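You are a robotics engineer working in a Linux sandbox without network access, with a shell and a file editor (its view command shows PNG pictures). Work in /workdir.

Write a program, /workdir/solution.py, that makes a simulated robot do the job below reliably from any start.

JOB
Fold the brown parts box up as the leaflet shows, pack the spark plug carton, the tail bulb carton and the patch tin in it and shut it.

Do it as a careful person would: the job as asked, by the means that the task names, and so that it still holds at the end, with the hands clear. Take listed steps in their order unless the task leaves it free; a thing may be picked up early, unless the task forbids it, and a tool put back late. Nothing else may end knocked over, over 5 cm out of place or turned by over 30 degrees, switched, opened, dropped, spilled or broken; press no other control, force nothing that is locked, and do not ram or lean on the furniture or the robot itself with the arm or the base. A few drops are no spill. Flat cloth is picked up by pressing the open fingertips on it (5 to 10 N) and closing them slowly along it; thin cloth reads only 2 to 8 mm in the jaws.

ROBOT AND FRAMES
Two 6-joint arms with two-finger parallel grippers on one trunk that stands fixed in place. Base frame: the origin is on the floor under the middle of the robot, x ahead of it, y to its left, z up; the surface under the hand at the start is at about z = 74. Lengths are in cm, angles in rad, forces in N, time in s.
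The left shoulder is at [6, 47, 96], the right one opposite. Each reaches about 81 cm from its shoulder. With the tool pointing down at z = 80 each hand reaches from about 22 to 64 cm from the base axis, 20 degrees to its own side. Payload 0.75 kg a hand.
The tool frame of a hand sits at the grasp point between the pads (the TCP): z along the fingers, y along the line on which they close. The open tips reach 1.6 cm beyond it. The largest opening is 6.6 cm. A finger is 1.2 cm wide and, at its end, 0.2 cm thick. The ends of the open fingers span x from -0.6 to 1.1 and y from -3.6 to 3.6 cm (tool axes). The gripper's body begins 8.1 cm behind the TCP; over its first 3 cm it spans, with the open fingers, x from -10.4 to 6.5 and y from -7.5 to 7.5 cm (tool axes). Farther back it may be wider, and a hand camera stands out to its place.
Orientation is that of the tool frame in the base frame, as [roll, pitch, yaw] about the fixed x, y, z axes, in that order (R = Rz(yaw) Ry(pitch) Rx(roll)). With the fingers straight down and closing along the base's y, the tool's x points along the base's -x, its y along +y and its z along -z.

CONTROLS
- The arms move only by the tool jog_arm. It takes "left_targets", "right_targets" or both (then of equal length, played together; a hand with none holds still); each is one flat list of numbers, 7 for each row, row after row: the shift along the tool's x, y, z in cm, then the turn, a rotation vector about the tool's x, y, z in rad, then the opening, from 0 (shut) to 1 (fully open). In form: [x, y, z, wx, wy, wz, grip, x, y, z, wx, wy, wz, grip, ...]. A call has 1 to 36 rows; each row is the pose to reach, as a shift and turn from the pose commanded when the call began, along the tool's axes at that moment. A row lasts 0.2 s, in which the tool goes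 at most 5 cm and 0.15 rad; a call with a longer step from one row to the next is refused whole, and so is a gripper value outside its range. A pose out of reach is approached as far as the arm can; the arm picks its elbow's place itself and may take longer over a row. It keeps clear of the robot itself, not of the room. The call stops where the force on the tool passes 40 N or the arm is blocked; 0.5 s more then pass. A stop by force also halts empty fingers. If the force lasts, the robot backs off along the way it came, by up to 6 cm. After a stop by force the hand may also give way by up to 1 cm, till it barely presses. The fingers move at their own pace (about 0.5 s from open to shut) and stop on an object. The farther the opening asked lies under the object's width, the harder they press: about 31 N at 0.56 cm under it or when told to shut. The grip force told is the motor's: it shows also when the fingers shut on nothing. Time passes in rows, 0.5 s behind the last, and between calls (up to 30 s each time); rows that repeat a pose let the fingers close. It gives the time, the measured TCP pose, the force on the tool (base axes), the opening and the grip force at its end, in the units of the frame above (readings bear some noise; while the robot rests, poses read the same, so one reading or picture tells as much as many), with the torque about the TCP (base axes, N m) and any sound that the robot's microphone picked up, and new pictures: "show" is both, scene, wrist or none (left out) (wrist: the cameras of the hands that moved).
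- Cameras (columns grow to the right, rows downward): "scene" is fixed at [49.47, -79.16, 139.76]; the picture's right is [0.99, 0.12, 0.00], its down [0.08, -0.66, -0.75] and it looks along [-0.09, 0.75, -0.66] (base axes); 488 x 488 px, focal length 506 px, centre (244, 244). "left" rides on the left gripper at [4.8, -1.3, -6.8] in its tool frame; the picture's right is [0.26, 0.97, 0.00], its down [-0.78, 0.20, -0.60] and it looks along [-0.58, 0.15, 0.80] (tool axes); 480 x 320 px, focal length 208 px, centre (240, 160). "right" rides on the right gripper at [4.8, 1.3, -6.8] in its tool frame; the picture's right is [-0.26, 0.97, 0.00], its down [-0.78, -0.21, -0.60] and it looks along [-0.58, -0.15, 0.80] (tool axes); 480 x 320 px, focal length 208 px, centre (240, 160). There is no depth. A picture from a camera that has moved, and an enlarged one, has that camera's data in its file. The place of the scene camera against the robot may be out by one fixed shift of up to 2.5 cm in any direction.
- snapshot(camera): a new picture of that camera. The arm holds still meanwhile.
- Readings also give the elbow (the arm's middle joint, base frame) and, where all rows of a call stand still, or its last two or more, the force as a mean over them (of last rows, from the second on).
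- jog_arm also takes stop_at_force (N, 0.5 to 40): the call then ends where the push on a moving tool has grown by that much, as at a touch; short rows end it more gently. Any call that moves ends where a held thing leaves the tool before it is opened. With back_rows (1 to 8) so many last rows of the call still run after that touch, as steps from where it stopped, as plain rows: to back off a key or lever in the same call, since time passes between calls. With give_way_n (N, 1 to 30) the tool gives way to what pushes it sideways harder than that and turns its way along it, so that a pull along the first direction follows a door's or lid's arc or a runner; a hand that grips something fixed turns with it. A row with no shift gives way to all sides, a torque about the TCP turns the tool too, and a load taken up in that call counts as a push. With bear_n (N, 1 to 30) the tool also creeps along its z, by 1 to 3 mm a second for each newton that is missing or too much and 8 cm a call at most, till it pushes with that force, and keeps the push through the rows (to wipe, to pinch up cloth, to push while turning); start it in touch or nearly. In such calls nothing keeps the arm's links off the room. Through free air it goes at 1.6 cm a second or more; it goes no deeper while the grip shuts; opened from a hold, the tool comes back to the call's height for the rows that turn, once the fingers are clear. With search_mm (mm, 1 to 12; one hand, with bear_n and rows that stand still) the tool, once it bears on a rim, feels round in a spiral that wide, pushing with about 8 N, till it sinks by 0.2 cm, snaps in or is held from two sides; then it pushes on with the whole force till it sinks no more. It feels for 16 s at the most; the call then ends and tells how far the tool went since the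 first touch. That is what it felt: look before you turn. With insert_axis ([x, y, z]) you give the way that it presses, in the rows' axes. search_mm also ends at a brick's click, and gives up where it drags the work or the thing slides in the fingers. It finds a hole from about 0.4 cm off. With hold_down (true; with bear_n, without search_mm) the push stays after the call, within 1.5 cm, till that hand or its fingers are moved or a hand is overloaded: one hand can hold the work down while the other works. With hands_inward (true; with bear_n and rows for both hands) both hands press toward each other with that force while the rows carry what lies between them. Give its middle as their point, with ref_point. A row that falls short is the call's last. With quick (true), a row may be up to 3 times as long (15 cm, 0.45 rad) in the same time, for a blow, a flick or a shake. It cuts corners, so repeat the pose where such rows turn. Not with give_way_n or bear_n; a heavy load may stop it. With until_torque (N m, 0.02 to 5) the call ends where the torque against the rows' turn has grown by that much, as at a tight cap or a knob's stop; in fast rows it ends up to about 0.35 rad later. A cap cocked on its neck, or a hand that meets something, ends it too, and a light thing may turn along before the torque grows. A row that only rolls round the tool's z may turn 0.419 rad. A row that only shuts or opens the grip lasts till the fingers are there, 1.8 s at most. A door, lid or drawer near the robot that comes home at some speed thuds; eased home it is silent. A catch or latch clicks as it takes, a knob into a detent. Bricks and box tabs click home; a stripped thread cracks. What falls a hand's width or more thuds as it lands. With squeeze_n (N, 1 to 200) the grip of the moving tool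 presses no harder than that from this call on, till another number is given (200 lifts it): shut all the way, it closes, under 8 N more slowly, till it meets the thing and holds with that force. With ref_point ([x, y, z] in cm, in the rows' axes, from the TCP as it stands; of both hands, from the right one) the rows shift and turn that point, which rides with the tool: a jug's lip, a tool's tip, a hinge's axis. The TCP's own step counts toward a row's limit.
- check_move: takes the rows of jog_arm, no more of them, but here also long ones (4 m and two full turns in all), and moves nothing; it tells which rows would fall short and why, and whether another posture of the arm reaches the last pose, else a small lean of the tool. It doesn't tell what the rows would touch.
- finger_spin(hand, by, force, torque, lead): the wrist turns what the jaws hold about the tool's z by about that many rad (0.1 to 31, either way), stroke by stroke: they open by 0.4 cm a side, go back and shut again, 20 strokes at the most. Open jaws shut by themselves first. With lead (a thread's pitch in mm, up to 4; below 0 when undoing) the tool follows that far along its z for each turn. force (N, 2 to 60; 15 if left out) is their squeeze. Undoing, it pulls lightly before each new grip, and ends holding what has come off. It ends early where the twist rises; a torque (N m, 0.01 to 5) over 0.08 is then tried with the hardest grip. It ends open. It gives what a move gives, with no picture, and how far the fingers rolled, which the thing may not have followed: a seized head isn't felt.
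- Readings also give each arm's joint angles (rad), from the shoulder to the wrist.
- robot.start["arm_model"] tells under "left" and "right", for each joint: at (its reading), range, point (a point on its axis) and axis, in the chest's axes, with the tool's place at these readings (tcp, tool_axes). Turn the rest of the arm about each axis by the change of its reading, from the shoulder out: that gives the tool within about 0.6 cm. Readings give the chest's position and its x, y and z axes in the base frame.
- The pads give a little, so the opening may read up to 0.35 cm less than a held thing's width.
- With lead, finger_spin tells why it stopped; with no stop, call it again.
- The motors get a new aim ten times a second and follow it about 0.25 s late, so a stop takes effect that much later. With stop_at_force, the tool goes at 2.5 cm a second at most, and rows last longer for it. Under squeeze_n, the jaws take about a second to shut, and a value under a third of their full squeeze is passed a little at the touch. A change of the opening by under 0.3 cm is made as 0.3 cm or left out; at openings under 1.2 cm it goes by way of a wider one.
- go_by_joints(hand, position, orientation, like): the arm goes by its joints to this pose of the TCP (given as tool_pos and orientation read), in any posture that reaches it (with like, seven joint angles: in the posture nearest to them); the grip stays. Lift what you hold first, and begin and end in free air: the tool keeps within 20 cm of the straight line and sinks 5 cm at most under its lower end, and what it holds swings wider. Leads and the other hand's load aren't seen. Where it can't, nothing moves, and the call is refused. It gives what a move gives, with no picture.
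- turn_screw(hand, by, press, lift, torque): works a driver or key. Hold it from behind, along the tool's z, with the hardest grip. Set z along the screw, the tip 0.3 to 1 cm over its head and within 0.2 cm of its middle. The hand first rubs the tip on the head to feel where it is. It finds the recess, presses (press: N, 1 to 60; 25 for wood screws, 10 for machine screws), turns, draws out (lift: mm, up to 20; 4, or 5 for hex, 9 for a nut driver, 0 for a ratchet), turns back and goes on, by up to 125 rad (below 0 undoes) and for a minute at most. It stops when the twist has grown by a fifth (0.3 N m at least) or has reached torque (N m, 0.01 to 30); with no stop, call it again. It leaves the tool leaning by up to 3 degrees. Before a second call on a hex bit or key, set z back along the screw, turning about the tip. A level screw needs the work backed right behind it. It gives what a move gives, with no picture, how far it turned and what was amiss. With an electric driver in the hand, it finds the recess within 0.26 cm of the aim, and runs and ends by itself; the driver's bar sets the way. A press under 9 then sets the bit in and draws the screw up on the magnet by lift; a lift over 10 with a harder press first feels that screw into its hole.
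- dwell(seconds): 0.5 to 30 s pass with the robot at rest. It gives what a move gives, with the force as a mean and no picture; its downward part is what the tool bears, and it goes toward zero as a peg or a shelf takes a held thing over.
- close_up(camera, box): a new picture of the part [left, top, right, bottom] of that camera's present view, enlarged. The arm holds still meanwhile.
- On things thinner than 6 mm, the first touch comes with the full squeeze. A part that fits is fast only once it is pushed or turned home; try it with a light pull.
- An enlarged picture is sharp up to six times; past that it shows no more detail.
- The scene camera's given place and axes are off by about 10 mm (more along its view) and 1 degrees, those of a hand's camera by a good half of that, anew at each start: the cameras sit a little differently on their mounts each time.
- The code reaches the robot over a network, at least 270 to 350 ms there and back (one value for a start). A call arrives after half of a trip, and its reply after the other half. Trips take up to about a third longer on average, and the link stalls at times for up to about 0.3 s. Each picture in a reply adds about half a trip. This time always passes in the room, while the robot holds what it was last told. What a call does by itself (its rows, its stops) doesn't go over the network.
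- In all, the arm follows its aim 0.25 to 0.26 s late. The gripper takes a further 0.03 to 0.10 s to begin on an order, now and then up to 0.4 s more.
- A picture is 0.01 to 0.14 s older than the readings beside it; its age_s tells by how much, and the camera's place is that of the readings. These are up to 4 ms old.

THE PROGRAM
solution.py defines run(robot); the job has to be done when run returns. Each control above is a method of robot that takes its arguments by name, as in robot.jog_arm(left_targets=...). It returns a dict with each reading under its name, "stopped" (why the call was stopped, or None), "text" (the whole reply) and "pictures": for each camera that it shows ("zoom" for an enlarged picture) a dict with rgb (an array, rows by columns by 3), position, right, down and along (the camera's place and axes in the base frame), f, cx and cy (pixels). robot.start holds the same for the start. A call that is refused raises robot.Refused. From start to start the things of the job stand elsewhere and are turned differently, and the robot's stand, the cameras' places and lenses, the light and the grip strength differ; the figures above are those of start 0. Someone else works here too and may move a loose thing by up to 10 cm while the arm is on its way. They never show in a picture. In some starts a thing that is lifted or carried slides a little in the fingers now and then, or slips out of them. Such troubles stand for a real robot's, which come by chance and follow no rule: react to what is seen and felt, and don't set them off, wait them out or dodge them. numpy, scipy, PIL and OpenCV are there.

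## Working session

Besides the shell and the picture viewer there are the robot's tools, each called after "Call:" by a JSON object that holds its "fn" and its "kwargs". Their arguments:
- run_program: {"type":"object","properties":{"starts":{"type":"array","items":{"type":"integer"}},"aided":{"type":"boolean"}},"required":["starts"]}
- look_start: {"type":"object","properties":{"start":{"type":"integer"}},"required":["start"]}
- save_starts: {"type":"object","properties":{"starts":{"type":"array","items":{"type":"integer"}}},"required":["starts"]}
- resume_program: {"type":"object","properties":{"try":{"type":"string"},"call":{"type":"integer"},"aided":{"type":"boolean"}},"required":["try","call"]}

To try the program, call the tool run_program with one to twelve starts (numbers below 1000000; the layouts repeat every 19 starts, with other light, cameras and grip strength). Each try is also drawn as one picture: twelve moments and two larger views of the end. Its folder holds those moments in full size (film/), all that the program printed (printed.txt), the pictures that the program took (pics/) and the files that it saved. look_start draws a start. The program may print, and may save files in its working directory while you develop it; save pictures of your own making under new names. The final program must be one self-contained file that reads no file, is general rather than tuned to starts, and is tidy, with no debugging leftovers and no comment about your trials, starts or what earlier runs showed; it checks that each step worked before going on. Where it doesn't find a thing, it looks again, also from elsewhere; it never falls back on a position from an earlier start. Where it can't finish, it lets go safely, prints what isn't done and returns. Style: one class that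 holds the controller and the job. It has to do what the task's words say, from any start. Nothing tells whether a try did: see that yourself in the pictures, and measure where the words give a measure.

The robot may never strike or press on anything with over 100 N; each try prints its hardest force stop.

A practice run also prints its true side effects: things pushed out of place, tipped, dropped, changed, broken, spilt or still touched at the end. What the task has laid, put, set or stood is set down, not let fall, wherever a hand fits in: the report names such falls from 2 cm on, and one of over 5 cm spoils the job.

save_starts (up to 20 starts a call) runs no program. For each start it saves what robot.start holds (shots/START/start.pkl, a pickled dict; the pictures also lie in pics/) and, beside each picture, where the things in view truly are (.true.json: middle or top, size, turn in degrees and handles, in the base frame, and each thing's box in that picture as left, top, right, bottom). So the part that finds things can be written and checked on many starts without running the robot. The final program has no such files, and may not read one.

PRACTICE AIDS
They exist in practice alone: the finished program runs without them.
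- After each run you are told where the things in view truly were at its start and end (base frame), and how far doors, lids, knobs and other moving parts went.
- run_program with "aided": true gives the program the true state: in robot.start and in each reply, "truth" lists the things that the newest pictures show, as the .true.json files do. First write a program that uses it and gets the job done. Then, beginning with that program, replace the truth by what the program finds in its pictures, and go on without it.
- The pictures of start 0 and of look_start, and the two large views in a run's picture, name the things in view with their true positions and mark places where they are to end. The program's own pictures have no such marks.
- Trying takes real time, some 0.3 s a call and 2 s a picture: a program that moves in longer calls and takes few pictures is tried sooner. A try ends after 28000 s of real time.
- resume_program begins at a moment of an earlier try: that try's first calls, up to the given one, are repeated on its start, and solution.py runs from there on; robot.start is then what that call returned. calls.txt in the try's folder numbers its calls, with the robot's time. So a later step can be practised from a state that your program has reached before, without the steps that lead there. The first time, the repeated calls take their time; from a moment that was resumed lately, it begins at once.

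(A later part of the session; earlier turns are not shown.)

Call:
{"fn": "run_program", "kwargs": {"starts": [0,2,5,11], "aided": true}}

```text
start 0: the program ran to its end; ended at 803 s after 354 calls; force stops 0; side effects: kit box inner is still touched; kit box right back ear is still touched; picture: runs/077_start0/film.png
truly, at the start (base frame, cm): brown parts box middle [41.0, 0.4, 74.1], turned 140.0 degrees; spark plug carton middle [34.9, 30.4, 75.2], turned -156.0 degrees; brown parts box inside top [40.9, 0.3, 74.3], turned 140.0 degrees; tail bulb carton middle [50.9, 29.5, 75.3], turned -24.0 degrees; patch tin middle [48.5, -41.1, 75.0], turned -18.0 degrees; brown parts box back wall middle [34.4, -7.4, 74.1], turned to -0.0 degrees (shut 90.0, open 0.0); brown parts box lid middle [28.2, -14.9, 74.1], turned to -0.0 degrees (shut 90.0, open 0.0); brown parts box left back ear middle [43.9, -15.2, 74.1], turned to 0.0 degrees (shut 90.0, open 0.0); brown parts box left lid wing middle [36.6, -22.2, 74.1], turned to 0.0 degrees (shut 90.0, open 0.0); brown parts box right lid wing middle [19.5, -8.0, 74.1], turned to 0.0 degrees (shut 90.0, open 0.0); brown parts box right back ear middle [25.1, 0.4, 74.1], turned to 0.0 degrees (shut 90.0, open 0.0); brown parts box lid flap middle [22.3, -22.0, 74.1], turned to 0.0 degrees (shut 90.0, open 0.0); brown parts box right front ear middle [38.1, 16.1, 74.1], turned to -0.0 degrees (shut 90.0, open 0.0); brown parts box left side middle [50.4, -7.4, 74.1], turned to 0.0 degrees (shut 90.0, open 0.0); brown parts box right side middle [31.6, 8.3, 74.1], turned to 0.0 degrees (shut 90.0, open 0.0); brown parts box wall top middle [49.4, 10.5, 74.1], turned to -0.0 degrees (shut 90.0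, open 0.0)
truly, at the end (base frame, cm): brown parts box middle [37.3, 1.2, 74.2], turned -178.0 degrees; spark plug carton middle [44.3, 47.7, 75.2], turned 180.0 degrees; brown parts box inside top [37.3, 1.0, 74.3], turned -178.0 degrees; tail bulb carton middle [53.6, 47.7, 75.3], turned 0.0 degrees; patch tin middle [48.5, -41.1, 75.0], turned -18.0 degrees; brown parts box inner wall middle [36.8, 17.1, 74.1], turned to 0.8 degrees (shut 90.0, open 0.0); brown parts box right back ear middle [26.0, -8.8, 76.5], turned to -35.0 degrees (shut 90.0, open 0.0); brown parts box wall top middle [36.9, 14.3, 74.2], turned to 0.3 degrees (shut 90.0, open 0.0); brown parts box front wall middle [37.0, 11.4, 74.2], turned to -1.4 degrees (shut 90.0, open 0.0); brown parts box left front ear middle [43.8, 8.8, 76.9], turned to 87.2 degrees (shut 90.0, open 0.0); brown parts box right lid wing middle [26.7, -19.4, 74.2], turned to 0.1 degrees (shut 90.0, open 0.0); brown parts box right side middle [27.4, 0.9, 76.7], turned to 83.7 degrees (shut 90.0, open 0.0); brown parts box back wall middle [37.6, -9.0, 74.1], turned to 0.4 degrees (shut 90.0, open 0.0); brown parts box right front ear middle [25.4, 10.5, 76.6], turned to -36.4 degrees (shut 90.0, open 0.0); brown parts box lid middle [37.8, -18.7, 74.1], turned to -0.0 degrees (shut 90.0, open 0.0); brown parts box left side middle [47.0, 1.4, 76.8], turned to 88.9 degrees (shut 90.0, open 0.0)
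truly, parts that move: brown parts box back wall turns from 90 (shut) to 0 (open) degrees: -0 at the start, -1.6 to 0.4 on the way, 0.4 at the end; brown parts box lid turns from 90 (shut) to 0 (open) degrees: -0 at the start, -0 to 1.2 on the way, -0 at the end; brown parts box left back ear turns from 90 (shut) to 0 (open) degrees: 0 at the start, -36 to 0.2 on the way, -15.7 at the end; brown parts box left lid wing turns from 90 (shut) to 0 (open) degrees: 0 at the start, 0 to 0.1 on the way, 0 at the end; brown parts box right lid wing turns from 90 (shut) to 0 (open) degrees: 0 at the start, 0 to 0.1 on the way, 0.1 at the end; brown parts box right back ear turns from 90 (shut) to 0 (open) degrees: 0 at the start, -68.3 to 0.1 on the way, -35 at the end; brown parts box lid flap turns from 90 (shut) to 0 (open) degrees: 0 at the start, 0 to 0 on the way, 0 at the end; brown parts box right front ear turns from 90 (shut) to 0 (open) degrees: -0 at the start, -68.3 to -0 on the way, -36.4 at the end
=91/92 nfe=4/-36
212 look ('far side',) moved 0.4 pose [ 39.4  10.6 180.5] err [ 0.09 -0.34 -0.47] share 0.89  ns=91/92 nfe=4/-36
228 look ('far side',) moved 0.4 pose [ 39.   10.6 181. ] err [ 0.04 -0.29 -0.03] share 0.89  ns=91/91 nfe=4/-36 fs=16/15
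233 STOPPED stopped in row 15 (left hand): the held thing left the tool; the comma
239 look ('far side',) moved 1.2 pose [ 38.   10.7 182. ] err [-0.03 -0.32 -0.04] share 0.94  ns=92/91 nfe=4/-36 fs=25/26
249 look ('far side',) moved 0.7 pose [ 37.4  10.8 182.6] err [ 0.01 -0.27 -0.38] share 0.93  ns=91/91 nfe=4/-36 fs=42/41
259 look ('far side',) moved 0.5 pose [ 36.9  10.9 182.8] err [-0.07 -0.27 -0.15] share 0.93  ns=92/91 nfe=4/-36 fs=80/79
281 look () moved 1.2 pose [ 37.8  11.  182.7] err [ 0.05 -0.21 -0.26] share 0.99  ns=91/91 nfe=4/-36 fs=85/84
285 look ('far side',) moved 0.2 pose [ 37.7  10.9 182.9] err [ 0.01 -0.33 -0.11] share 0.91  ns=91/91 nfe=4/-36 fs=81/84
294 look ('far side',) moved 0.4 pose [ 37.3  10.9 183.1] err [ 0.01 -0.27  0.13] share 0.93  ns=91/91 nfe=4/-36 fs=89/89
294 done fold_sides ns=91 nfe=-36 nbe=-36 fs=89 ffe=-16 fbe=-16 box(37.3,11.2,183)t0
saved fold_sides at call 294
294 ==  fold_ears t=674
307 look () moved 1.4 pose [ 37.6   1.2 180.5] err [-0.   -0.12 -0.5 ] share 0.98  ns=91/91 nfe=4/-36 fs=89/88
314 look ('near front ear',) moved 0.1 pose [ 37.6   1.2 180.4] err [-0.02 -0.15 -0.6 ] share 0.98  ns=91/91 nfe=4/-36 fs=89/88
323 look ('near front ear',) moved 0.1 pose [ 37.5   1.1 180.4] err [-0.1  -0.17 -0.6 ] share 0.98  ns=84/83 nfe=105/-37 fs=89/88
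331 look ('far front ear',) moved 0.1 pose [ 37.5   1.1 180.5] err [-0.12 -0.2  -0.54] share 0.96  ns=84/83 nfe=105/-37 fs=89/88
348 look ('near back ear',) moved 0.4 pose [ 37.2   1.  181.3] err [-0.11 -0.16 -0.74] share 0.98  ns=83/83 nfe=105/-36 fs=90/89 ffe=88/87
Traceback (most recent call last):
  File "solution.py", line 1117, in fold_ear
    self.move(arm, *(way(angle) for angle in np.linspace(start + 15, 152, 10)), turn=.14, rest=2)
    ~~~~~~~~~^^^^^^^^^^^^^^^^^^^^^^^^^^^^^^^^^^^^^^^^^^^^^^^^^^^^^^^^^^^^^^^^^^^^^^^^^^^^^^^^^^^^
  File "solution.py", line 537, in move
    self.send([(arm, self.rows(arm, ways, step, turn))], **options)
                     ~~~~~~~~~^^^^^^^^^^^^^^^^^^^^^^^
  File "solution.py", line 499, in rows
    raise Miss("a place is out of reach")
<run_path>.Miss: a place is out of reach
353 FAILED fold_ears a place is out of reach ns=84 nfe=-36 nbe=-35 fs=89 ffe=87 fbe=-16 box(37.3,1.2,182)t0

start 2: the program ran to its end; ended at 693 s after 292 calls; force stops 1, the hardest at 45 N; side effects: kit box lid is still touched; kit box left front ear is still touched; picture: runs/077_start2/film.png
truly, at the start (base frame, cm): brown parts box middle [46.4, 1.6, 74.1], turned 13.0 degrees; spark plug carton middle [28.2, 33.7, 75.2], turned 90.0 degrees; brown parts box inside top [46.3, 1.7, 74.3], turned 13.0 degrees; tail bulb carton middle [45.5, 43.5, 75.3], turned -152.0 degrees; patch tin middle [27.2, -21.5, 75.0], turned 177.0 degrees; brown parts box lid flap middle [39.8, 30.0, 74.1], turned to 0.0 degrees (shut 90.0, open 0.0); brown parts box left side middle [34.5, -1.2, 74.1], turned to 0.0 degrees (shut 90.0, open 0.0); brown parts box left back ear middle [32.2, 8.7, 74.1], turned to 0.0 degrees (shut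 90.0, open 0.0); brown parts box left front ear middle [36.8, -11.2, 74.1], turned to -0.0 degrees (shut 90.0, open 0.0); brown parts box lid middle [41.9, 21.0, 74.1], turned to 0.0 degrees (shut 90.0, open 0.0); brown parts box left lid wing middle [30.9, 18.7, 74.1], turned to 0.0 degrees (shut 90.0, open 0.0); brown parts box right lid wing middle [52.7, 23.8, 74.1], turned to 0.0 degrees (shut 90.0, open 0.0); brown parts box back wall middle [44.1, 11.5, 74.1], turned to -0.0 degrees (shut 90.0, open 0.0); brown parts box front wall middle [48.7, -8.4, 74.1], turned to -0.0 degrees (shut 90.0, open 0.0); brown parts box wall top middle [49.4, -11.2, 74.1], turned to -0.0 degrees (shut 90.0, open 0.0); brown parts box inner wall middle [50.0, -14.0, 74.1], turned to -0.0 degrees (shut 90.0, open 0.0)
truly, at the end (base frame, cm): brown parts box middle [37.5, -0.3, 74.3], turned 0.0 degrees; spark plug carton middle [55.2, 46.9, 75.2], turned -180.0 degrees; brown parts box inside top [37.5, -0.1, 74.4], turned 0.0 degrees; tail bulb carton middle [45.5, 43.5, 75.3], turned -152.0 degrees; patch tin middle [44.3, -47.3, 75.0], turned -178.0 degrees; brown parts box lid middle [37.4, 19.6, 74.1], turned to 2.4 degrees (shut 90.0, open 0.0); brown parts box left front ear middle [28.0, -10.6, 76.7], turned to 0.1 degrees (shut 90.0, open 0.0); brown parts box lid flap middle [37.4, 28.9, 74.2], turned to 0.1 degrees (shut 90.0, open 0.0); brown parts box back wall middle [37.5, 9.9, 74.3], turned to -3.1 degrees (shut 90.0, open 0.0); brown parts box front wall middle [37.6, -10.5, 74.2], turned to 1.1 degrees (shut 90.0, open 0.0); brown parts box wall top middle [37.6, -13.4, 74.2], turned to -0.0 degrees (shut 90.0, open 0.0); brown parts box right lid wing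 middle [48.6, 20.0, 74.2], turned to 0.1 degrees (shut 90.0, open 0.0); brown parts box inner wall middle [37.6, -16.2, 74.2], turned to -0.0 degrees (shut 90.0, open 0.0); brown parts box left lid wing middle [26.3, 19.9, 74.2], turned to 0.1 degrees (shut 90.0, open 0.0); brown parts box left side middle [27.9, -0.4, 76.8], turned to 91.2 degrees (shut 90.0, open 0.0); brown parts box right back ear middle [48.0, 9.8, 76.9], turned to -14.5 degrees (shut 90.0, open 0.0)
truly, parts that move: brown parts box lid flap turns from 90 (shut) to 0 (open) degrees: 0 at the start, 0 to 0.1 on the way, 0.1 at the end; brown parts box left side turns from 90 (shut) to 0 (open) degrees: 0 at the start, 0 to 141 on the way, 91.2 at the end; brown parts box left back ear turns from 90 (shut) to 0 (open) degrees: 0 at the start, -13.2 to 0 on the way, -0.6 at the end; brown parts box left front ear turns from 90 (shut) to 0 (open) degrees: -0 at the start, -13.3 to 0.1 on the way, 0.1 at the end; brown parts box lid turns from 90 (shut) to 0 (open) degrees: 0 at the start, 0 to 3 on the way, 2.4 at the end; brown parts box left lid wing turns from 90 (shut) to 0 (open) degrees: 0 at the start, 0 to 0.1 on the way, 0.1 at the end; brown parts box right lid wing turns from 90 (shut) to 0 (open) degrees: 0 at the start, 0 to 0.1 on the way, 0.1 at the end; brown parts box back wall turns from 90 (shut) to 0 (open) degrees: -0 at the start, -4 to -0 on the way, -3.1 at the end
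hare 0.99  ns=28/28
137 look ('near side',) moved 0.2 pose [ 45.4   6.8 181.6] err [-0.15 -0.03 -0.38] share 1.00  ns=40/40
148 look ('near side',) moved 0.2 pose [ 45.3   6.8 181.9] err [-0.19 -0.13 -0.13] share 0.99  ns=55/54
159 look ('near side',) moved 0.5 pose [ 45.8   6.7 181.8] err [-0.29 -0.15 -0.19] share 0.99  ns=69/68
169 look ('near side',) moved 0.1 pose [ 45.7   6.6 181.9] err [-0.18 -0.16 -0.14] share 0.99  ns=119/82
181 look () moved 1.6 pose [ 39.9  10.2 179.8] err [-0.13 -0.13 -0.18] share 0.93  ns=118/82
194 look () moved 0.6 pose [ 38.9  10.7 179.4] err [-0.13 -0.1  -0.57] share 0.99  ns=118/82
198 look ('far side',) moved 0.2 pose [ 38.9  10.9 179.4] err [-0.08  0.09 -0.61] share 0.99  ns=118/82
212 look ('far side',) moved 0.3 pose [ 38.8  11.  179.7] err [-0.04  0.13 -0.32] share 0.99  ns=118/82 fs=15/14
222 look ('far side',) moved 0.6 pose [ 38.3  11.1 180.4] err [-0.08  0.12 -0.61] share 0.98  ns=117/82 fs=33/32
232 look ('far side',) moved 0.1 pose [ 38.3  11.1 180.4] err [-0.14  0.12 -0.62] share 0.99  ns=117/82 fs=51/52
241 look ('far side',) moved 0.2 pose [ 38.1  11.2 180.5] err [-0.1   0.02 -0.5 ] share 0.99  ns=118/82 fs=80/79
250 look ('far side',) moved 0.2 pose [ 37.9  11.3 180.6] err [-0.19  0.07 -0.37] share 1.00  ns=118/82 fs=85/85
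260 look ('far side',) moved 0.4 pose [ 37.6  11.4 180.9] err [-0.1   0.07 -0.06] share 1.00  ns=117/82 fs=89/88
260 done fold_sides ns=82 fs=88 ffe=-15 fbe=-15 box(37.7,11.3,181)t0
saved fold_sides at call 260
260 ==  fold_ears t=627
271 look () moved 2.0 pose [ 37.6   1.8 179.2] err [-0.16 -0.12 -0.76] share 1.00  ns=117/82 fs=87/88
282 look () moved 0.5 pose [ 37.3   0.2 179.3] err [-0.19 -0.07 -0.72] share 0.99  ns=117/82 fs=86/88
287 look ('near front ear',) moved 0.0 pose [ 37.3   0.2 179.3] err [-0.2  -0.07 -0.73] share 0.98  ns=117/82 fs=86/88
291 STOPPED stopped in row 3 (right hand): the force on the tool passed its limit 
Traceback (most recent call last):
  File "solution.py", line 1112, in fold_ear
    self.move(arm, way(start, 3.5, 3, lean))
    ~~~~~~~~~^^^^^^^^^^^^^^^^^^^^^^^^^^^^^^^
  File "solution.py", line 537, in move
    self.send([(arm, self.rows(arm, ways, step, turn))], **options)
    ~~~~~~~~~^^^^^^^^^^^^^^^^^^^^^^^^^^^^^^^^^^^^^^^^^^^^^^^^^^^^^^
  File "solution.py", line 533, in send
    raise Miss("the hand was stopped")
<run_path>.Miss: the hand was stopped
291 FAILED fold_ears the hand was stopped back=-4 lid=3 ns=94 fs=88 ffe=-15 fbe=-14 box(37.5,0.3,180)t1

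start 5: the program ran to its end; ended at 269 s after 132 calls; force stops 1, the hardest at 40 N; side effects: none; picture: runs/077_start5/film.png
truly, at the start (base frame, cm): brown parts box middle [44.8, 17.2, 74.1], turned 150.0 degrees; spark plug carton middle [29.0, 36.6, 75.2], turned -131.0 degrees; brown parts box inside top [44.7, 17.0, 74.3], turned 150.0 degrees; tail bulb carton middle [54.2, 43.1, 75.3], turned -140.0 degrees; patch tin middle [48.5, -29.6, 75.0], turned -14.0 degrees; brown parts box right front ear middle [39.4, 32.1, 74.1], turned to -0.0 degrees (shut 90.0, open 0.0); brown parts box right side middle [34.2, 23.3, 74.1], turned to 0.0 degrees (shut 90.0, open 0.0); brown parts box lid middle [34.9, -0.1, 74.1], turned to 0.0 degrees (shut 90.0, open 0.0); brown parts box lid flap middle [30.2, -8.1, 74.1], turned to 0.0 degrees (shut 90.0, open 0.0); brown parts box right lid wing middle [25.0, 5.2, 74.1], turned to 0.0 degrees (shut 90.0, open 0.0); brown parts box wall top middle [51.4, 28.5, 74.1], turned to -0.0 degrees (shut 90.0, open 0.0); brown parts box inner wall middle [52.8, 31.0, 74.1], turned to -0.0 degrees (shut 90.0, open 0.0); brown parts box front wall middle [49.9, 26.0, 74.1], turned to -0.0 degrees (shut 90.0, open 0.0); brown parts box back wall middle [39.7, 8.3, 74.1], turned to -0.0 degrees (shut 90.0, open 0.0); brown parts box right back ear middle [29.2, 14.5, 74.1], turned to 0.0 degrees (shut 90.0, open 0.0); brown parts box left lid wing middle [44.4, -5.9, 74.1], turned to 0.0 degrees (shut 90.0, open 0.0)
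truly, at the end (base frame, cm): brown parts box middle [46.3, 7.3, 74.2], turned -178.0 degrees; spark plug carton middle [43.3, 47.4, 75.2], turned -180.0 degrees; brown parts box inside top [46.3, 7.2, 74.3], turned -178.0 degrees; tail bulb carton middle [54.2, 43.1, 75.3], turned -140.0 degrees; patch tin middle [44.7, -46.5, 75.0], turned 1.0 degrees; brown parts box right side middle [34.4, 6.9, 75.4], turned to 29.7 degrees (shut 90.0, open 0.0); brown parts box right front ear middle [34.0, 17.1, 75.4], turned to 0.1 degrees (shut 90.0, open 0.0); brown parts box right back ear middle [34.8, -3.3, 75.4], turned to 0.1 degrees (shut 90.0, open 0.0); brown parts box front wall middle [45.9, 17.6, 74.2], turned to 0.0 degrees (shut 90.0, open 0.0); brown parts box wall top middle [45.8, 20.4, 74.2], turned to -0.0 degrees (shut 90.0, open 0.0); brown parts box inner wall middle [45.7, 23.3, 74.2], turned to 0.0 degrees (shut 90.0, open 0.0); brown parts box back wall middle [46.7, -2.9, 74.2], turned to -0.0 degrees (shut 90.0, open 0.0); brown parts box right lid wing middle [35.9, -13.3, 74.2], turned to 0.0 degrees (shut 90.0, open 0.0); brown parts box left side middle [58.5, 7.8, 74.2], turned to 0.0 degrees (shut 90.0, open 0.0); brown parts box left front ear middle [58.1, 18.0, 74.2], turned to 0.1 degrees (shut 90.0, open 0.0); brown parts box lid middle [47.0, -12.6, 74.2], turned to -0.0 degrees (shut 90.0, open 0.0)
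truly, parts that move: brown parts box right front ear turns from 90 (shut) to 0 (open) degrees: -0 at the start, -0 to 0.1 on the way, 0.1 at the end; brown parts box right side turns from 90 (shut) to 0 (open) degrees: 0 at the start, 0 to 58.1 on the way, 29.7 at the end; brown parts box lid turns from 90 (shut) to 0 (open) degrees: 0 at the start, 0 to 0 on the way, -0 at the end; brown parts box lid flap turns from 90 (shut) to 0 (open) degrees: 0 at the start, 0 to 0 on the way, 0 at the end; brown parts box right lid wing turns from 90 (shut) to 0 (open) degrees: 0 at the start, 0 to 0 on the way, 0 at the end; brown parts box wall top turns from 90 (shut) to 0 (open) degrees: -0 at the start, -0 to -0 on the way, -0 at the end; brown parts box inner wall turns from 90 (shut) to 0 (open) degrees: -0 at the start, -0 to -0 on the way, 0 at the end; brown parts box front wall turns from 90 (shut) to 0 (open) degrees: -0 at the start, -0 to -0 on the way, 0 at the end
  0 ==  calibrate t=0
  4 look () moved 0.7 pose [ 45.1  15.5 149.1] err [ 0.33 -1.73 -0.87] share 0.98  
 38 look () moved 0.0 pose [ 45.1  15.5 149.1] err [ 0.33 -1.74 -0.87] share 0.98  
 38 done calibrate  box(44.8,17.2,150)t0
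saved calibrate at call 38
 38 ==  clear_table t=82
 39   spot patch tin None (array([ 48. , -30.2, -12.9]), array([-0.54, -0.61]), 1)
 39   spot tail bulb carton None (array([54.7, 42.8, 43.5]), array([ 0.52, -0.27]), 3)
 39   spot spark plug carton None (array([29.2, 36.4, 49.9]), array([ 0.24, -0.2 ]), 1)
 42   spot spark plug carton left (array([29.5, 36.2, 48.7]), array([ 0.54, -0.35]), 0)
 51 carry spark plug carton True [ 44.  47. 180.] true [43.3, 47.4, 75.2] -180.0 0
 56   spot patch tin right (array([ 48.1, -30. , -14.2]), array([-0.43, -0.38]), 0)
 68 carry patch tin True [ 44. -47. 180.] true [44.7, -46.5, 75.0] 1.0 0
 68 done clear_table  box(44.8,17.2,150)t0
saved clear_table at call 68
 68 ==  fold_sides t=140
 85 look () moved 4.7 pose [ 45.8   9.4 167.5] err [-0.14 -0.53 -0.47] share 0.99  
 98 look () moved 1.5 pose [ 45.5   7.2 174.3] err [-0.09 -0.52 -0.71] share 0.99  
110 look () moved 1.0 pose [ 45.4   6.6 177.7] err [-0.08 -0.5  -0.27] share 0.98  
114 look ('near side',) moved 0.1 pose [ 45.5   6.6 177.7] err [ 0.01 -0.55 -0.3 ] share 0.99  
123 look ('near side',) moved 0.6 pose [ 45.9   6.5 178.8] err [ 0.08 -0.55 -1.2 ] share 0.99  ns=18/20
131 STOPPED stopped in row 14 (left hand): the force on the tool passed its limit 
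Traceback (most recent call last):
  File "solution.py", line 1009, in work
    self.move(plane.arm, *(self.in_plane(plane, toe, *row) for row in rows), **options)
    ~~~~~~~~~^^^^^^^^^^^^^^^^^^^^^^^^^^^^^^^^^^^^^^^^^^^^^^^^^^^^^^^^^^^^^^^^^^^^^^^^^^
  File "solution.py", line 537, in move
    self.send([(arm, self.rows(arm, ways, step, turn))], **options)
    ~~~~~~~~~^^^^^^^^^^^^^^^^^^^^^^^^^^^^^^^^^^^^^^^^^^^^^^^^^^^^^^
  File "solution.py", line 533, in send
    raise Miss("the hand was stopped")
<run_path>.Miss: the hand was stopped
131 FAILED fold_sides the hand was stopped ns=30 box(46.3,7.3,182)t0

start 11: the program ran to its end; ended at 1627 s after 666 calls; force stops 1, the hardest at 44 N; side effects: kit box lid is still touched; kit box flap is still touched; picture: runs/077_start11/film.png
truly, at the start (base frame, cm): brown parts box middle [44.5, 6.3, 74.1], turned 180.0 degrees; spark plug carton middle [37.9, 43.3, 75.2], turned -113.0 degrees; brown parts box inside top [44.5, 6.1, 74.3], turned 180.0 degrees; tail bulb carton middle [64.9, 19.1, 75.3], turned 61.0 degrees; patch tin middle [54.6, -40.4, 75.0], turned -101.0 degrees; brown parts box right lid wing middle [33.2, -13.9, 74.1], turned to 0.0 degrees (shut 90.0, open 0.0); brown parts box right back ear middle [32.2, -3.8, 74.1], turned to 0.0 degrees (shut 90.0, open 0.0); brown parts box lid middle [44.3, -13.6, 74.1], turned to 0.0 degrees (shut 90.0, open 0.0); brown parts box right front ear middle [32.3, 16.6, 74.1], turned to -0.0 degrees (shut 90.0, open 0.0); brown parts box back wall middle [44.4, -3.9, 74.1], turned to -0.0 degrees (shut 90.0, open 0.0); brown parts box inner wall middle [44.6, 22.3, 74.1], turned to -0.0 degrees (shut 90.0, open 0.0); brown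 parts box lid flap middle [44.3, -22.9, 74.1], turned to 0.0 degrees (shut 90.0, open 0.0); brown parts box wall top middle [44.6, 19.4, 74.1], turned to -0.0 degrees (shut 90.0, open 0.0); brown parts box front wall middle [44.5, 16.5, 74.1], turned to -0.0 degrees (shut 90.0, open 0.0); brown parts box right side middle [32.3, 6.4, 74.1], turned to 0.0 degrees (shut 90.0, open 0.0); brown parts box left lid wing middle [55.5, -14.0, 74.1], turned to 0.0 degrees (shut 90.0, open 0.0)
truly, at the end (base frame, cm): brown parts box middle [41.8, 14.6, 74.1], turned 177.0 degrees; spark plug carton middle [42.4, 13.2, 75.5], turned 88.0 degrees; brown parts box inside top [41.8, 14.5, 74.3], turned 177.0 degrees; tail bulb carton middle [46.5, 13.0, 75.6], turned -92.0 degrees; patch tin middle [37.4, 13.7, 75.3], turned -94.0 degrees; brown parts box lid flap middle [41.9, 17.3, 90.4], turned to 27.0 degrees (shut 90.0, open 0.0); brown parts box lid middle [41.6, 10.5, 84.4], turned to 57.3 degrees (shut 90.0, open 0.0); brown parts box right lid wing middle [32.5, 12.6, 83.3], turned to 89.6 degrees (shut 90.0, open 0.0); brown parts box wall top middle [42.2, 22.0, 79.3], turned to 81.9 degrees (shut 90.0, open 0.0); brown parts box left lid wing middle [50.8, 11.7, 83.3], turned to 90.8 degrees (shut 90.0, open 0.0); brown parts box inner wall middle [42.1, 21.6, 76.8], turned to 97.2 degrees (shut 90.0, open 0.0); brown parts box front wall middle [42.2, 22.3, 76.7], turned to 89.5 degrees (shut 90.0, open 0.0); brown parts box right side middle [32.2, 15.1, 76.7], turned to 91.5 degrees (shut 90.0, open 0.0); brown parts box back wall middle [41.4, 6.3, 76.6], turned to 75.1 degrees (shut 90.0, open 0.0)
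truly, parts that move: brown parts box right lid wing turns from 90 (shut) to 0 (open) degrees: 0 at the start, 0 to 154.1 on the way, 89.6 at the end; brown parts box right back ear turns from 90 (shut) to 0 (open) degrees: 0 at the start, -7.8 to 150.2 on the way, 89.1 at the end; brown parts box lid turns from 90 (shut) to 0 (open) degrees: 0 at the start, -1.2 to 85.6 on the way, 57.3 at the end; brown parts box right front ear turns from 90 (shut) to 0 (open) degrees: -0 at the start, -7.8 to 150.9 on the way, 89.6 at the end; brown parts box back wall turns from 90 (shut) to 0 (open) degrees: -0 at the start, -2.5 to 90.5 on the way, 75.1 at the end; brown parts box inner wall turns from 90 (shut) to 0 (open) degrees: -0 at the start, -0 to 107.6 on the way, 97.2 at the end; brown parts box lid flap turns from 90 (shut) to 0 (open) degrees: 0 at the start, 0 to 108.2 on the way, 27 at the end; brown parts box wall top turns from 90 (shut) to 0 (open) degrees: -0 at the start, -0.2 to 97.2 on the way, 81.9 at the end
 ]), array([ 0,  0, -1])) (array([0.97, 3.48, 5.7 ]), array([4, 2, 9])) top=81 inner=98 back=90 lid=86 flap=38 nw=90 fw=94 box(41.4,1.1,177)t0
635     [ 20.  14. -45.   0.] in [20.2  13.72] out [20.2  13.72] w 0.0 sh 0.8 F [-1  0 -2] top=81 inner=98 back=51 lid=50 flap=37 nw=90 fw=94 box(41.8,1.2,178)t0
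637 look () moved 0.9 pose [ 41.2   1.  177.6] err [-0.56 -0.19 -0.45] share 0.98 [0.5, 0.54, 0.98, 0.98, 0.42] front=90/90 top=91/81 inner=90/98 back=53/51 lid=44/50 flap=48/37 ns=90/89 nfe=86/90 nbe=86/90 nw=142/90 fs=90/90 ffe=86/90 fbe=87/90 fw=92/94
648     [ 13.   17.  -40.    4.2] in [ 9.71 19.71] out [12.88 17.03] w 4.15 sh 0.3 F [ 0  1 -2] top=82 inner=97 back=72 lid=56 flap=38 nbe=108 nw=86 fw=92 box(41.7,4.3,178)t0
650 look ('lid',) moved 2.0 pose [ 41.1   3.  177.1] err [-0.6  -1.33 -0.85] share 0.78  front=90/90 top=91/82 inner=90/97 back=83/72 lid=47/56 flap=43/38 ns=90/89 nfe=86/91 nbe=86/107 nw=142/86 fs=90/90 ffe=86/90 fbe=87/88 fw=92/92
655     both (array([ 0.59, -4.43,  8.65]), array([ 2, -5, 18])) (array([-0.33,  3.16,  7.73]), array([ 4,  9, 22])) top=82 inner=97 back=80 lid=59 flap=108 nbe=106 nw=95 fw=91 box(41.8,6.1,179)t0
656     both (array([  0.44, -11.95,  13.12]), array([ 1,  0, -2])) (array([0.58, 3.53, 4.61]), array([-1,  0,  2])) top=82 inner=97 back=72 lid=55 flap=62 nw=90 fw=91 box(42.5,13.4,178)t0
658     [ 20.  14. -45.   0.] in [20.   14.23] out [20.   14.23] w 0.0 sh 0.7 F [-2 -2 -2] top=82 inner=97 back=72 lid=55 flap=62 nw=90 fw=91 box(42.5,13.4,178)t0
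663 look () moved 10.1 pose [ 41.8  13.  177.3] err [-0.67 -0.38 -0.67] share 0.60 [0.17, 0.27, 0.15, 0.1, 0.32, 0.33, 0.43, 0.44, 0.6, 0.43] front=89/90 top=91/82 inner=90/97 back=65/71 lid=51/55 flap=62/62 ns=91/92 nfe=86/90 nbe=86/89 nw=142/90 fs=90/90 ffe=86/90 fbe=87/88 fw=93/91
665 STOPPED stopped in row 11 (left hand): the force on the tool passed its limit 
Traceback (most recent call last):
  File "solution.py", line 569, in travel
    self.move(arm, *self.swing(arm, way, height), step=4, turn=.14)
    ~~~~~~~~~^^^^^^^^^^^^^^^^^^^^^^^^^^^^^^^^^^^^^^^^^^^^^^^^^^^^^^
  File "solution.py", line 537, in move
    self.send([(arm, self.rows(arm, ways, step, turn))], **options)
    ~~~~~~~~~^^^^^^^^^^^^^^^^^^^^^^^^^^^^^^^^^^^^^^^^^^^^^^^^^^^^^^
  File "solution.py", line 533, in send
    raise Miss("the hand was stopped")
<run_path>.Miss: the hand was stopped
665 FAILED shut the hand was stopped top=82 inner=97 back=75 lid=57 flap=27 nw=90 fw=91 box(41.8,14.6,177)t0
```

```bash
cd /workdir; cut -c1-170 runs/077_start0/printed.txt | grep -v spot | sed -n 8,32p; echo; cut -c1-170 runs/077_start2/printed.txt | grep -v spot | sed -n 8,22p
```

```text
 69 carry tail bulb carton True [ 54.  47. 180.] true [53.6, 47.7, 75.3] 0.0 0
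 69 done clear_table  box(41.0,0.4,140)t0
saved clear_table at call 69
 69 ==  fold_sides t=140
 86 look () moved 4.2 pose [ 45.3   6.1 161.1] err [-0.12 -0.2   0.1 ] share 0.99  
 98 look () moved 1.9 pose [ 45.7   7.1 172.9] err [-0.01 -0.27 -0.09] share 0.98  
111 look () moved 0.9 pose [ 45.5   6.9 177.3] err [-0.04 -0.18 -0.69] share 0.97  
115 look ('near side',) moved 0.1 pose [ 45.4   7.  177.3] err [-0.06 -0.13 -0.69] share 0.98  
128 look ('near side',) moved 0.3 pose [ 45.6   7.  178.4] err [-0.04 -0.22 -0.63] share 0.98  ns=20/19
139 look ('near side',) moved 0.3 pose [ 45.7   7.  179.3] err [-0.02 -0.19 -0.71] share 0.97  ns=30/31
144 STOPPED stopped in row 15 (left hand): the held thing left the tool; the comma
150 look ('near side',) moved 0.2 pose [ 45.8   7.  179.6] err [ 0.06 -0.14 -0.36] share 0.99  ns=44/44
160 look ('near side',) moved 0.2 pose [ 45.6   6.9 179.8] err [ 0.   -0.18 -0.23] share 0.97  ns=77/78
170 look ('near side',) moved 0.2 pose [ 45.4   7.  179.7] err [-0.   -0.17 -0.35] share 0.98  ns=86/86
180 look ('near side',) moved 0.2 pose [ 45.6   7.1 179.5] err [ 0.02 -0.04 -0.52] share 0.88  ns=91/92
192 look () moved 1.2 pose [ 39.6  10.6 179.9] err [ 0.   -0.13 -0.08] share 0.93  ns=91/92 nfe=4/-36
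196 look ('far side',) moved 0.2 pose [ 39.7  10.4 179.9] err [ 0.07 -0.3  -0.05] share 0.89  ns=91/92 nfe=4/-36
212 look ('far side',) moved 0.4 pose [ 39.4  10.6 180.5] err [ 0.09 -0.34 -0.47] share 0.89  ns=91/92 nfe=4/-36
228 look ('far side',) moved 0.4 pose [ 39.   10.6 181. ] err [ 0.04 -0.29 -0.03] share 0.89  ns=91/91 nfe=4/-36 fs=16/15
233 STOPPED stopped in row 15 (left hand): the held thing left the tool; the comma
239 look ('far side',) moved 1.2 pose [ 38.   10.7 182. ] err [-0.03 -0.32 -0.04] share 0.94  ns=92/91 nfe=4/-36 fs=25/26
249 look ('far side',) moved 0.7 pose [ 37.4  10.8 182.6] err [ 0.01 -0.27 -0.38] share 0.93  ns=91/91 nfe=4/-36 fs=42/41
259 look ('far side',) moved 0.5 pose [ 36.9  10.9 182.8] err [-0.07 -0.27 -0.15] share 0.93  ns=92/91 nfe=4/-36 fs=80/79
281 look () moved 1.2 pose [ 37.8  11.  182.7] err [ 0.05 -0.21 -0.26] share 0.99  ns=91/91 nfe=4/-36 fs=85/84
285 look ('far side',) moved 0.2 pose [ 37.7  10.9 182.9] err [ 0.01 -0.33 -0.11] share 0.91  ns=91/91 nfe=4/-36 fs=81/84

 65 carry patch tin True [ 44.  47. 180.] true [44.3, -47.3, 75.0] -178.0 0
 65 done clear_table  box(46.4,-1.6,167)t0
saved clear_table at call 65
 65 ==  fold_sides t=146
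 78 look () moved 2.2 pose [ 45.8   5.7 175.7] err [-0.12 -0.16 -0.34] share 0.99  
 91 look () moved 0.5 pose [ 45.3   6.8 179. ] err [-0.14 -0.13 -0.99] share 0.99  
 95 look ('near side',) moved 0.1 pose [ 45.1   6.8 179. ] err [-0.27 -0.1  -1.04] share 0.99  
105 look ('near side',) moved 0.2 pose [ 45.    6.8 179.1] err [-0.24 -0.12 -0.87] share 1.00  
110 STOPPED stopped in row 15 (right hand): the held thing left the tool; the comm
116 look ('near side',) moved 0.3 pose [ 45.2   6.7 179.6] err [-0.24 -0.1  -0.39] share 0.99  ns=15/15
127 look ('near side',) moved 0.5 pose [ 45.4   6.8 181.1] err [-0.21 -0.11 -0.92] share 0.99  ns=28/28
137 look ('near side',) moved 0.2 pose [ 45.4   6.8 181.6] err [-0.15 -0.03 -0.38] share 1.00  ns=40/40
148 look ('near side',) moved 0.2 pose [ 45.3   6.8 181.9] err [-0.19 -0.13 -0.13] share 0.99  ns=55/54
159 look ('near side',) moved 0.5 pose [ 45.8   6.7 181.8] err [-0.29 -0.15 -0.19] share 0.99  ns=69/68
169 look ('near side',) moved 0.1 pose [ 45.7   6.6 181.9] err [-0.18 -0.16 -0.14] share 0.99  ns=119/82
```

```bash
cd /workdir; cut -c1-215 runs/077_start11/printed.txt | grep -v "^[0-9]*     \[" | sed -e 's/front=[0-9/]* top=[0-9/]* inner=[0-9/]* //' -e 's/ns=[0-9/]* nfe=[0-9/]* nbe=[0-9/]* //' -e 's/ffe=[0-9/]* fbe=[0-9/]*//' -e 's/array//g' | sed -n '10,200p' | cut -c1-165 | head -100
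```

```text
 45   spot tail bulb carton left (([64.5, 18.7, 60.8]), ([-0.39, -0.39]), 0)
 55 carry tail bulb carton True [ 50.  47. 180.] true [50.4, 47.4, 75.3] 2.0 0
 55 done clear_table  box(44.5,6.3,180)t0
saved clear_table at call 55
 55 ==  fold_sides t=122
 67 look () moved 0.4 pose [ 44.8   6.8 180.6] err [-0.63 -0.48 -0.42] share 1.00  
 71 look ('near side',) moved 0.2 pose [ 44.8   7.  180.6] err [-0.57 -0.25 -0.37] share 0.99  
 82 look ('near side',) moved 0.5 pose [ 45.    7.3 181.8] err [-0.53 -0.23 -0.21] share 0.99  ns=21/21
 92 look ('near side',) moved 0.3 pose [ 45.1   7.3 182.4] err [-0.56 -0.15 -0.6 ] share 0.99  ns=34/34
101 look ('near side',) moved 0.1 pose [ 45.1   7.3 182.4] err [-0.51 -0.15 -0.57] share 1.00  ns=51/51
110 look ('near side',) moved 0.4 pose [ 45.3   7.1 182.8] err [-0.55 -0.25 -0.24] share 0.99  ns=89/80
120 look () moved 1.0 pose [ 39.2  10.4 180.3] err [-0.68 -0.42 -0.65] share 1.00  ns=81/80
124 look ('far side',) moved 0.2 pose [ 39.4  10.4 180.4] err [-0.52 -0.44 -0.63] share 0.99  ns=81/80
135 STOPPED stopped in row 15 (left hand): the held thing left the tool; the comma
141 look ('far side',) moved 0.3 pose [ 39.3  10.6 180.7] err [-0.48 -0.45 -0.34] share 0.99  ns=80/80 fs=18/16
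147 STOPPED stopped in row 15 (left hand): the held thing left the tool; the comma
153 look ('far side',) moved 0.8 pose [ 38.6  10.6 181.5] err [-0.56 -0.4  -0.47] share 0.99  ns=80/80 fs=26/27
157 STOPPED stopped in row 15 (left hand): the held thing left the tool; the comma
163 look ('far side',) moved 1.1 pose [ 37.7  10.6 182.7] err [-0.56 -0.4  -0.26] share 0.99  ns=80/79 fs=35/35
173 look ('far side',) moved 0.1 pose [ 37.7  10.6 182.8] err [-0.53 -0.35 -0.22] share 0.99  ns=80/79 fs=51/50
179 STOPPED stopped in row 20 (left hand): the held thing left the tool; the comma
185 look ('far side',) moved 0.3 pose [ 37.4  10.6 183. ] err [-0.55 -0.38  0.  ] share 1.00  ns=80/79 fs=80/80
196 look ('far side',) moved 0.3 pose [ 37.2  10.6 183.2] err [-0.57 -0.47 -0.78] share 0.98  ns=80/79 fs=86/84
206 look ('far side',) moved 0.3 pose [ 37.   10.7 183.5] err [-0.5  -0.41 -0.5 ] share 0.99  ns=80/79 fs=89/88
206 done fold_sides ns=79 fs=88 ffe=-12 fbe=-12 box(37.5,11.1,184)t0
saved fold_sides at call 206
206 ==  fold_ears t=508
219 look () moved 1.3 pose [ 37.6   1.1 179.8] err [-0.6  -0.41 -0.23] share 0.98  ns=79/79 fs=89/87
225 look ('near front ear',) moved 0.1 pose [ 37.6   1.1 179.9] err [-0.63 -0.44 -0.06] share 0.98  ns=80/79 fs=88/87
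236 look ('far front ear',) moved 0.4 pose [ 37.2   1.2 180.4] err [-0.66 -0.4  -0.58] share 0.89  ns=82/80 nfe=88/88 fs=88/87
252 look ('near back ear',) moved 0.1 pose [ 37.3   1.3 180.5] err [-0.63 -0.29 -0.53] share 0.91  ns=81/80 nfe=88/88 fs=89/88 ffe=86/87
261 look ('far back ear',) moved 0.2 pose [ 37.1   1.3 180.3] err [-0.62 -0.33 -0.66] share 0.94  fs=88/88 ffe=86/87
270 done fold_ears fs=88  box(37.6,1.6,180)t0
saved fold_ears at call 270
270 ==  fold_front t=684
272 look () moved 0.1 pose [ 37.    1.3 180.2] err [-0.57 -0.29  0.16] share 0.93 [0.93, 0.68, 0.6, 0.68, 0.68] fs=89/88 
275 look ('inner',) moved 0.1 pose [ 37.    1.3 180.2] err [-0.63 -0.28  0.18] share 1.00  fs=89/88 
286 look ('inner',) moved 0.2 pose [ 37.    1.5 180.3] err [-0.65 -0.29 -0.73] share 0.99  top=0/8 inner=18/9 fs=89/88 
297 look () moved 0.3 pose [ 37.3   0.  179.7] err [-0.64 -0.38 -0.34] share 1.00  top=0/8 inner=17/9 fs=89/88 
310 look ('front',) moved 0.1 pose [ 37.3   0.1 179.5] err [-0.52 -0.17 -0.49] share 1.00  fs=89/88 
320 NOTE heard: click, click
325 look () moved 0.5 pose [ 37.3  -0.3 179.8] err [-0.62 -0.73 -0.16] share 0.97 [1.0, 0.97, 0.65, 1.0] fs=91/90 
325 done fold_front top=79 inner=100 box(37.9,0.4,180)t0
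saved fold_front at call 325
325 ==  fold_lid_flaps t=804
335 look () moved 0.2 pose [ 42.8  -2.1 180. ] err [-0.7  -0.41  0.04] share 0.99  fs=91/90 
339 look ('near wing',) moved 0.1 pose [ 42.8  -2.2 180. ] err [-0.73 -0.51 -0.01] share 1.00  fs=91/90 
354 look ('near wing',) moved 0.4 pose [ 42.4  -2.1 179.6] err [-0.67 -0.43 -0.39] share 0.85  nw=0/29 fs=91/90 
369 look ('near wing',) moved 0.3 pose [ 42.2  -2.3 179.4] err [-0.7  -0.53 -0.6 ] share 1.00  nw=42/41 fs=91/90 
379 look ('near wing',) moved 0.1 pose [ 42.2  -2.2 179.4] err [-0.77 -0.4  -0.6 ] share 1.00  nw=140/90 fs=91/90 
382 look ('far wing',) moved 0.1 pose [ 42.3  -2.2 179.4] err [-0.66 -0.35 -0.56] share 1.00  nw=140/90 fs=90/90 
396 look ('far wing',) moved 1.0 pose [ 41.8  -1.9 177.1] err [-0.66 -0.29  0.09] share 0.97  nw=140/90 fs=90/90  fw=0/19
405 look ('far wing',) moved 0.2 pose [ 42.   -1.8 177. ] err [-0.64 -0.21  0.03] share 0.87  nw=140/90 fs=90/90  fw=0/38
415 look ('far wing',) moved 0.4 pose [ 42.3  -1.8 177.2] err [-0.55 -0.22 -0.82] share 0.82  nw=140/90 fs=91/90  fw=0/44
424 look ('far wing',) moved 0.2 pose [ 42.5  -1.9 177.1] err [-0.56 -0.21 -0.85] share 0.79  nw=140/90 fs=91/90  fw=12/44
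434 look ('far wing',) moved 0.1 pose [ 42.5  -1.9 177.4] err [-0.6  -0.22 -0.62] share 0.79  nw=140/90 fs=90/90  fw=9/44
445 look ('far wing',) moved 0.1 pose [ 42.6  -1.9 177.5] err [-0.6  -0.24 -0.53] share 0.82  nw=140/90 fs=90/90  fw=6/45
461 look ('far wing',) moved 0.9 pose [ 42.2  -1.7 174.7] err [-0.65 -0.41 -0.28] share 0.99  nw=140/90 fs=90/90  fw=47/42
478 look () moved 0.3 pose [ 43.1  -1.9 179.2] err [-0.7  -0.28 -0.79] share 0.86  nw=140/90 fs=91/90  fw=47/88
482 look ('far wing',) moved 0.1 pose [ 43.2  -1.9 179.3] err [-0.64 -0.31 -0.69] share 0.99  nw=140/90 fs=90/90  fw=89/88
492 look ('far wing',) moved 0.2 pose [ 43.3  -1.9 179.3] err [-0.57 -0.33 -0.73] share 1.00  nw=140/90 fs=90/90  fw=96/94
495 look ('flap',) moved 0.2 pose [ 43.1  -1.9 179.3] err [-0.77 -0.32 -0.72] share 1.00  flap=4/0 nw=140/90 fs=91/90  fw=96/94
508 look ('flap',) moved 0.2 pose [ 43.3  -1.8 179.4] err [-0.7  -0.31 -0.57] share 0.96  flap=21/26 nw=140/90 fs=91/90  fw=96/94
517 look ('flap',) moved 0.1 pose [ 43.3  -1.9 179.4] err [-0.72 -0.28 -0.56] share 0.98  flap=45/46 nw=141/90 fs=91/90  fw=96/94
517 done fold_lid_flaps top=79 inner=100 flap=46 nw=90 fw=94 box(44.0,-1.6,180)t0
saved fold_lid_flaps at call 517
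517 ==  pack t=1290
528 look () moved 0.3 pose [ 37.2   0.1 180.5] err [-0.75 -0.21 -0.53] share 0.99  flap=45/46 nw=141/90 fs=91/90  fw=95/94
531   spot patch tin right (([ 53.3, -40.9,  77.4]), ([-1.28, -0.49]), -2)
537 look () moved 0.2 pose [ 37.4   0.  180.4] err [-0.57 -0.28 -0.59] share 0.94  flap=47/46 nw=141/90 fs=91/90  fw=95/94
543 carry patch tin True [ 33.14  -1.41 -89.59] true [33.6, -1.1, 75.3] -90.0 0
544   spot patch tin right (([33. , -1.7, 88. ]), ([-0.61, -0.58]), -2)
549   spot tail bulb carton left (([50.1, 47. ,  1.3]), ([-0.32, -0.36]), -1)
556 look () moved 0.1 pose [ 37.4  -0.  180.5] err [-0.61 -0.33 -0.49] share 0.93  flap=45/46 nw=141/90 fs=91/90  fw=95/94
562 carry tail bulb carton True [42.4  -1.39 90.51] true [42.7, -0.8, 75.6] -89.0 0
563   spot tail bulb carton left (([42.1, -1.5, 90.3]), ([-0.57, -0.74]), -1)
567   spot spark plug carton left (([37.4, 42.8, 68.3]), ([-0.48, -0.45]), 1)
574 look () moved 0.1 pose [ 37.3   0.  180.7] err [-0.69 -0.27 -0.3 ] share 0.99  flap=41/46 nw=141/90 fs=90/90  fw=96/94
580 carry spark plug carton True [38.13 -1.36 90.7 ] true [38.6, -1.0, 75.5] 91.0 0
581   spot spark plug carton left (([37.9, -1.2, 91. ]), ([-0.7 , -0.23]), 0)
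581 done pack top=79 inner=100 flap=46 nw=90 fw=94 box(38.0,0.3,181)t0
saved pack at call 581
581 ==  shut t=1430
583 look () moved 0.1 pose [ 37.3   0.  180.7] err [-0.74 -0.26 -0.27] share 0.99 [0.99, 0.78, 0.75, 0.53, 0.54, 0.48] flap=40/46 nw=141/90 fs=90/90 ff
593 look () moved 0.5 pose [ 40.7   0.1 178.9] err [-0.69 -0.3  -0.13] share 1.00  flap=40/46 nw=142/90 fs=91/90  fw=95/94
599 look ('back',) moved 0.4 pose [ 40.6   0.4 178.4] err [-0.72 -0.43 -0.58] share 0.97  flap=42/46 nw=142/90 fs=90/90  fw=95/94
610 look ('back',) moved 0.2 pose [ 40.5   0.6 178.4] err [-0.78 -0.34 -0.56] share 0.99  back=15/17 flap=45/42 nw=142/90 fs=91/90  
617 look ('back',) moved 0.2 pose [ 40.7   0.6 178.3] err [-0.62 -0.32 -0.65] share 1.01  back=33/82 flap=45/42 nw=142/90 fs=91/90  
628 look ('lid',) moved 0.1 pose [ 40.7   0.6 178.6] err [-0.55 -0.34 -0.37] share 1.00  back=92/90 lid=58/59 flap=45/42 nw=142/90 fs=90/90 ffe=86/90 fb
632     both (([ 1.54, -4.68,  6.68]), ([-1,  1,  1])) (([1.31, 3.34, 6.  ]), ([0, 1, 0])) top=81 inner=98 back=90 lid=84 flap=46 nw=90 fw=94 box(41.2,0.4,179)t0
633     both (([  0.01, -11.84,  13.  ]), ([ 0,  0, -1])) (([0.97, 3.48, 5.7 ]), ([4, 2, 9])) top=81 inner=98 back=90 lid=86 flap=38 nw=90 fw=94 box(41.4,1.1,177)t0
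637 look () moved 0.9 pose [ 41.2   1.  177.6] err [-0.56 -0.19 -0.45] share 0.98 [0.5, 0.54, 0.98, 0.98, 0.42] back=53/51 lid=44/50 flap=48/37 nw=142/9
650 look ('lid',) moved 2.0 pose [ 41.1   3.  177.1] err [-0.6  -1.33 -0.85] share 0.78  back=83/72 lid=47/56 flap=43/38 nw=142/86 fs=90/90 ffe=86/90 f
655     both (([ 0.59, -4.43,  8.65]), ([ 2, -5, 18])) (([-0.33,  3.16,  7.73]), ([ 4,  9, 22])) top=82 inner=97 back=80 lid=59 flap=108 nbe=106 nw=95 fw=91 box(41.8
656     both (([  0.44, -11.95,  13.12]), ([ 1,  0, -2])) (([0.58, 3.53, 4.61]), ([-1,  0,  2])) top=82 inner=97 back=72 lid=55 flap=62 nw=90 fw=91 box(42.5,13.4,178
663 look () moved 10.1 pose [ 41.8  13.  177.3] err [-0.67 -0.38 -0.67] share 0.60 [0.17, 0.27, 0.15, 0.1, 0.32, 0.33, 0.43, 0.44, 0.6, 0.43] back=65/71 lid=51/55 fl
665 STOPPED stopped in row 11 (left hand): the force on the tool passed its limit 
Traceback (most recent call last):
  File "solution.py", line 569, in travel
    self.move(arm, *self.swing(arm, way, height), step=4, turn=.14)
```

```bash
cd /workdir; ls runs/077_start11/pics | grep png | tr '\n' ' ' | cut -c1-2500; echo; sed -n '375,380p;403,406p' runs/077_start11/calls.txt | cut -c1-150
```

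```text
000_left.png 000_right.png 000_scene.png 002_scene.png 003_zoom.png 004_zoom.png 006_zoom.png 008_left.png 011_left.png 014_left.png 017_left.png 019_left.png 022_left.png 024_left.png 028_right.png 031_right.png 033_right.png 036_right.png 038_right.png 041_right.png 044_right.png 046_right.png 049_zoom.png 050_scene.png 057_left.png 085_zoom.png 086_left.png 090_zoom.png 091_left.png 103_zoom.png 104_left.png 116_zoom.png 117_left.png 127_zoom.png 128_left.png 138_zoom.png 139_left.png 149_zoom.png 150_left.png 154_zoom.png 155_left.png 173_zoom.png 174_left.png 186_zoom.png 188_left.png 198_zoom.png 199_left.png 209_zoom.png 210_left.png 222_zoom.png 223_left.png 234_zoom.png 235_left.png 246_zoom.png 247_left.png 260_zoom.png 261_left.png 266_zoom.png 267_left.png 278_zoom.png 279_left.png 295_zoom.png 296_right.png 305_zoom.png 306_right.png 317_zoom.png 318_left.png 320_zoom.png 321_left.png 332_zoom.png 333_left.png 343_zoom.png 344_left.png 357_zoom.png 358_left.png 373_zoom.png 374_left.png 383_zoom.png 384_left.png 388_zoom.png 389_right.png 403_zoom.png 404_right.png 419_zoom.png 420_right.png 430_zoom.png 431_right.png 433_zoom.png 434_right.png 447_zoom.png 448_right.png 457_zoom.png 458_right.png 467_zoom.png 468_right.png 477_zoom.png 478_right.png 487_zoom.png 488_right.png 499_zoom.png 500_right.png 515_zoom.png 516_right.png 533_zoom.png 534_left.png 537_zoom.png 538_right.png 548_zoom.png 549_right.png 551_zoom.png 552_right.png 564_zoom.png 565_right.png 574_zoom.png 575_right.png 585_zoom.png 586_left.png 589_right.png 595_zoom.png 596_right.png 603_right.png 608_left.png 614_zoom.png 615_left.png 622_left.png 626_left.png 633_zoom.png 634_left.png 641_left.png 642_zoom.png 643_left.png 652_zoom.png 653_left.png 658_zoom.png 659_right.png 670_zoom.png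 671_right.png 677_zoom.png 678_left.png 688_zoom.png 689_left.png 697_zoom.png 698_left.png 711_zoom.png 712_left.png 721_zoom.png 722_left.png 723_scene.png 724_right.png 725_zoom.png 728_zoom.png 

375 921.6 s dwell
376 928.5 s jog_arm
377 930.4 s jog_arm
378 930.8 s close_up
379 931.4 s snapshot
380 936.4 s jog_arm
403 994.8 s jog_arm
404 995.2 s close_up
405 995.8 s snapshot
406 999.2 s jog_arm
```

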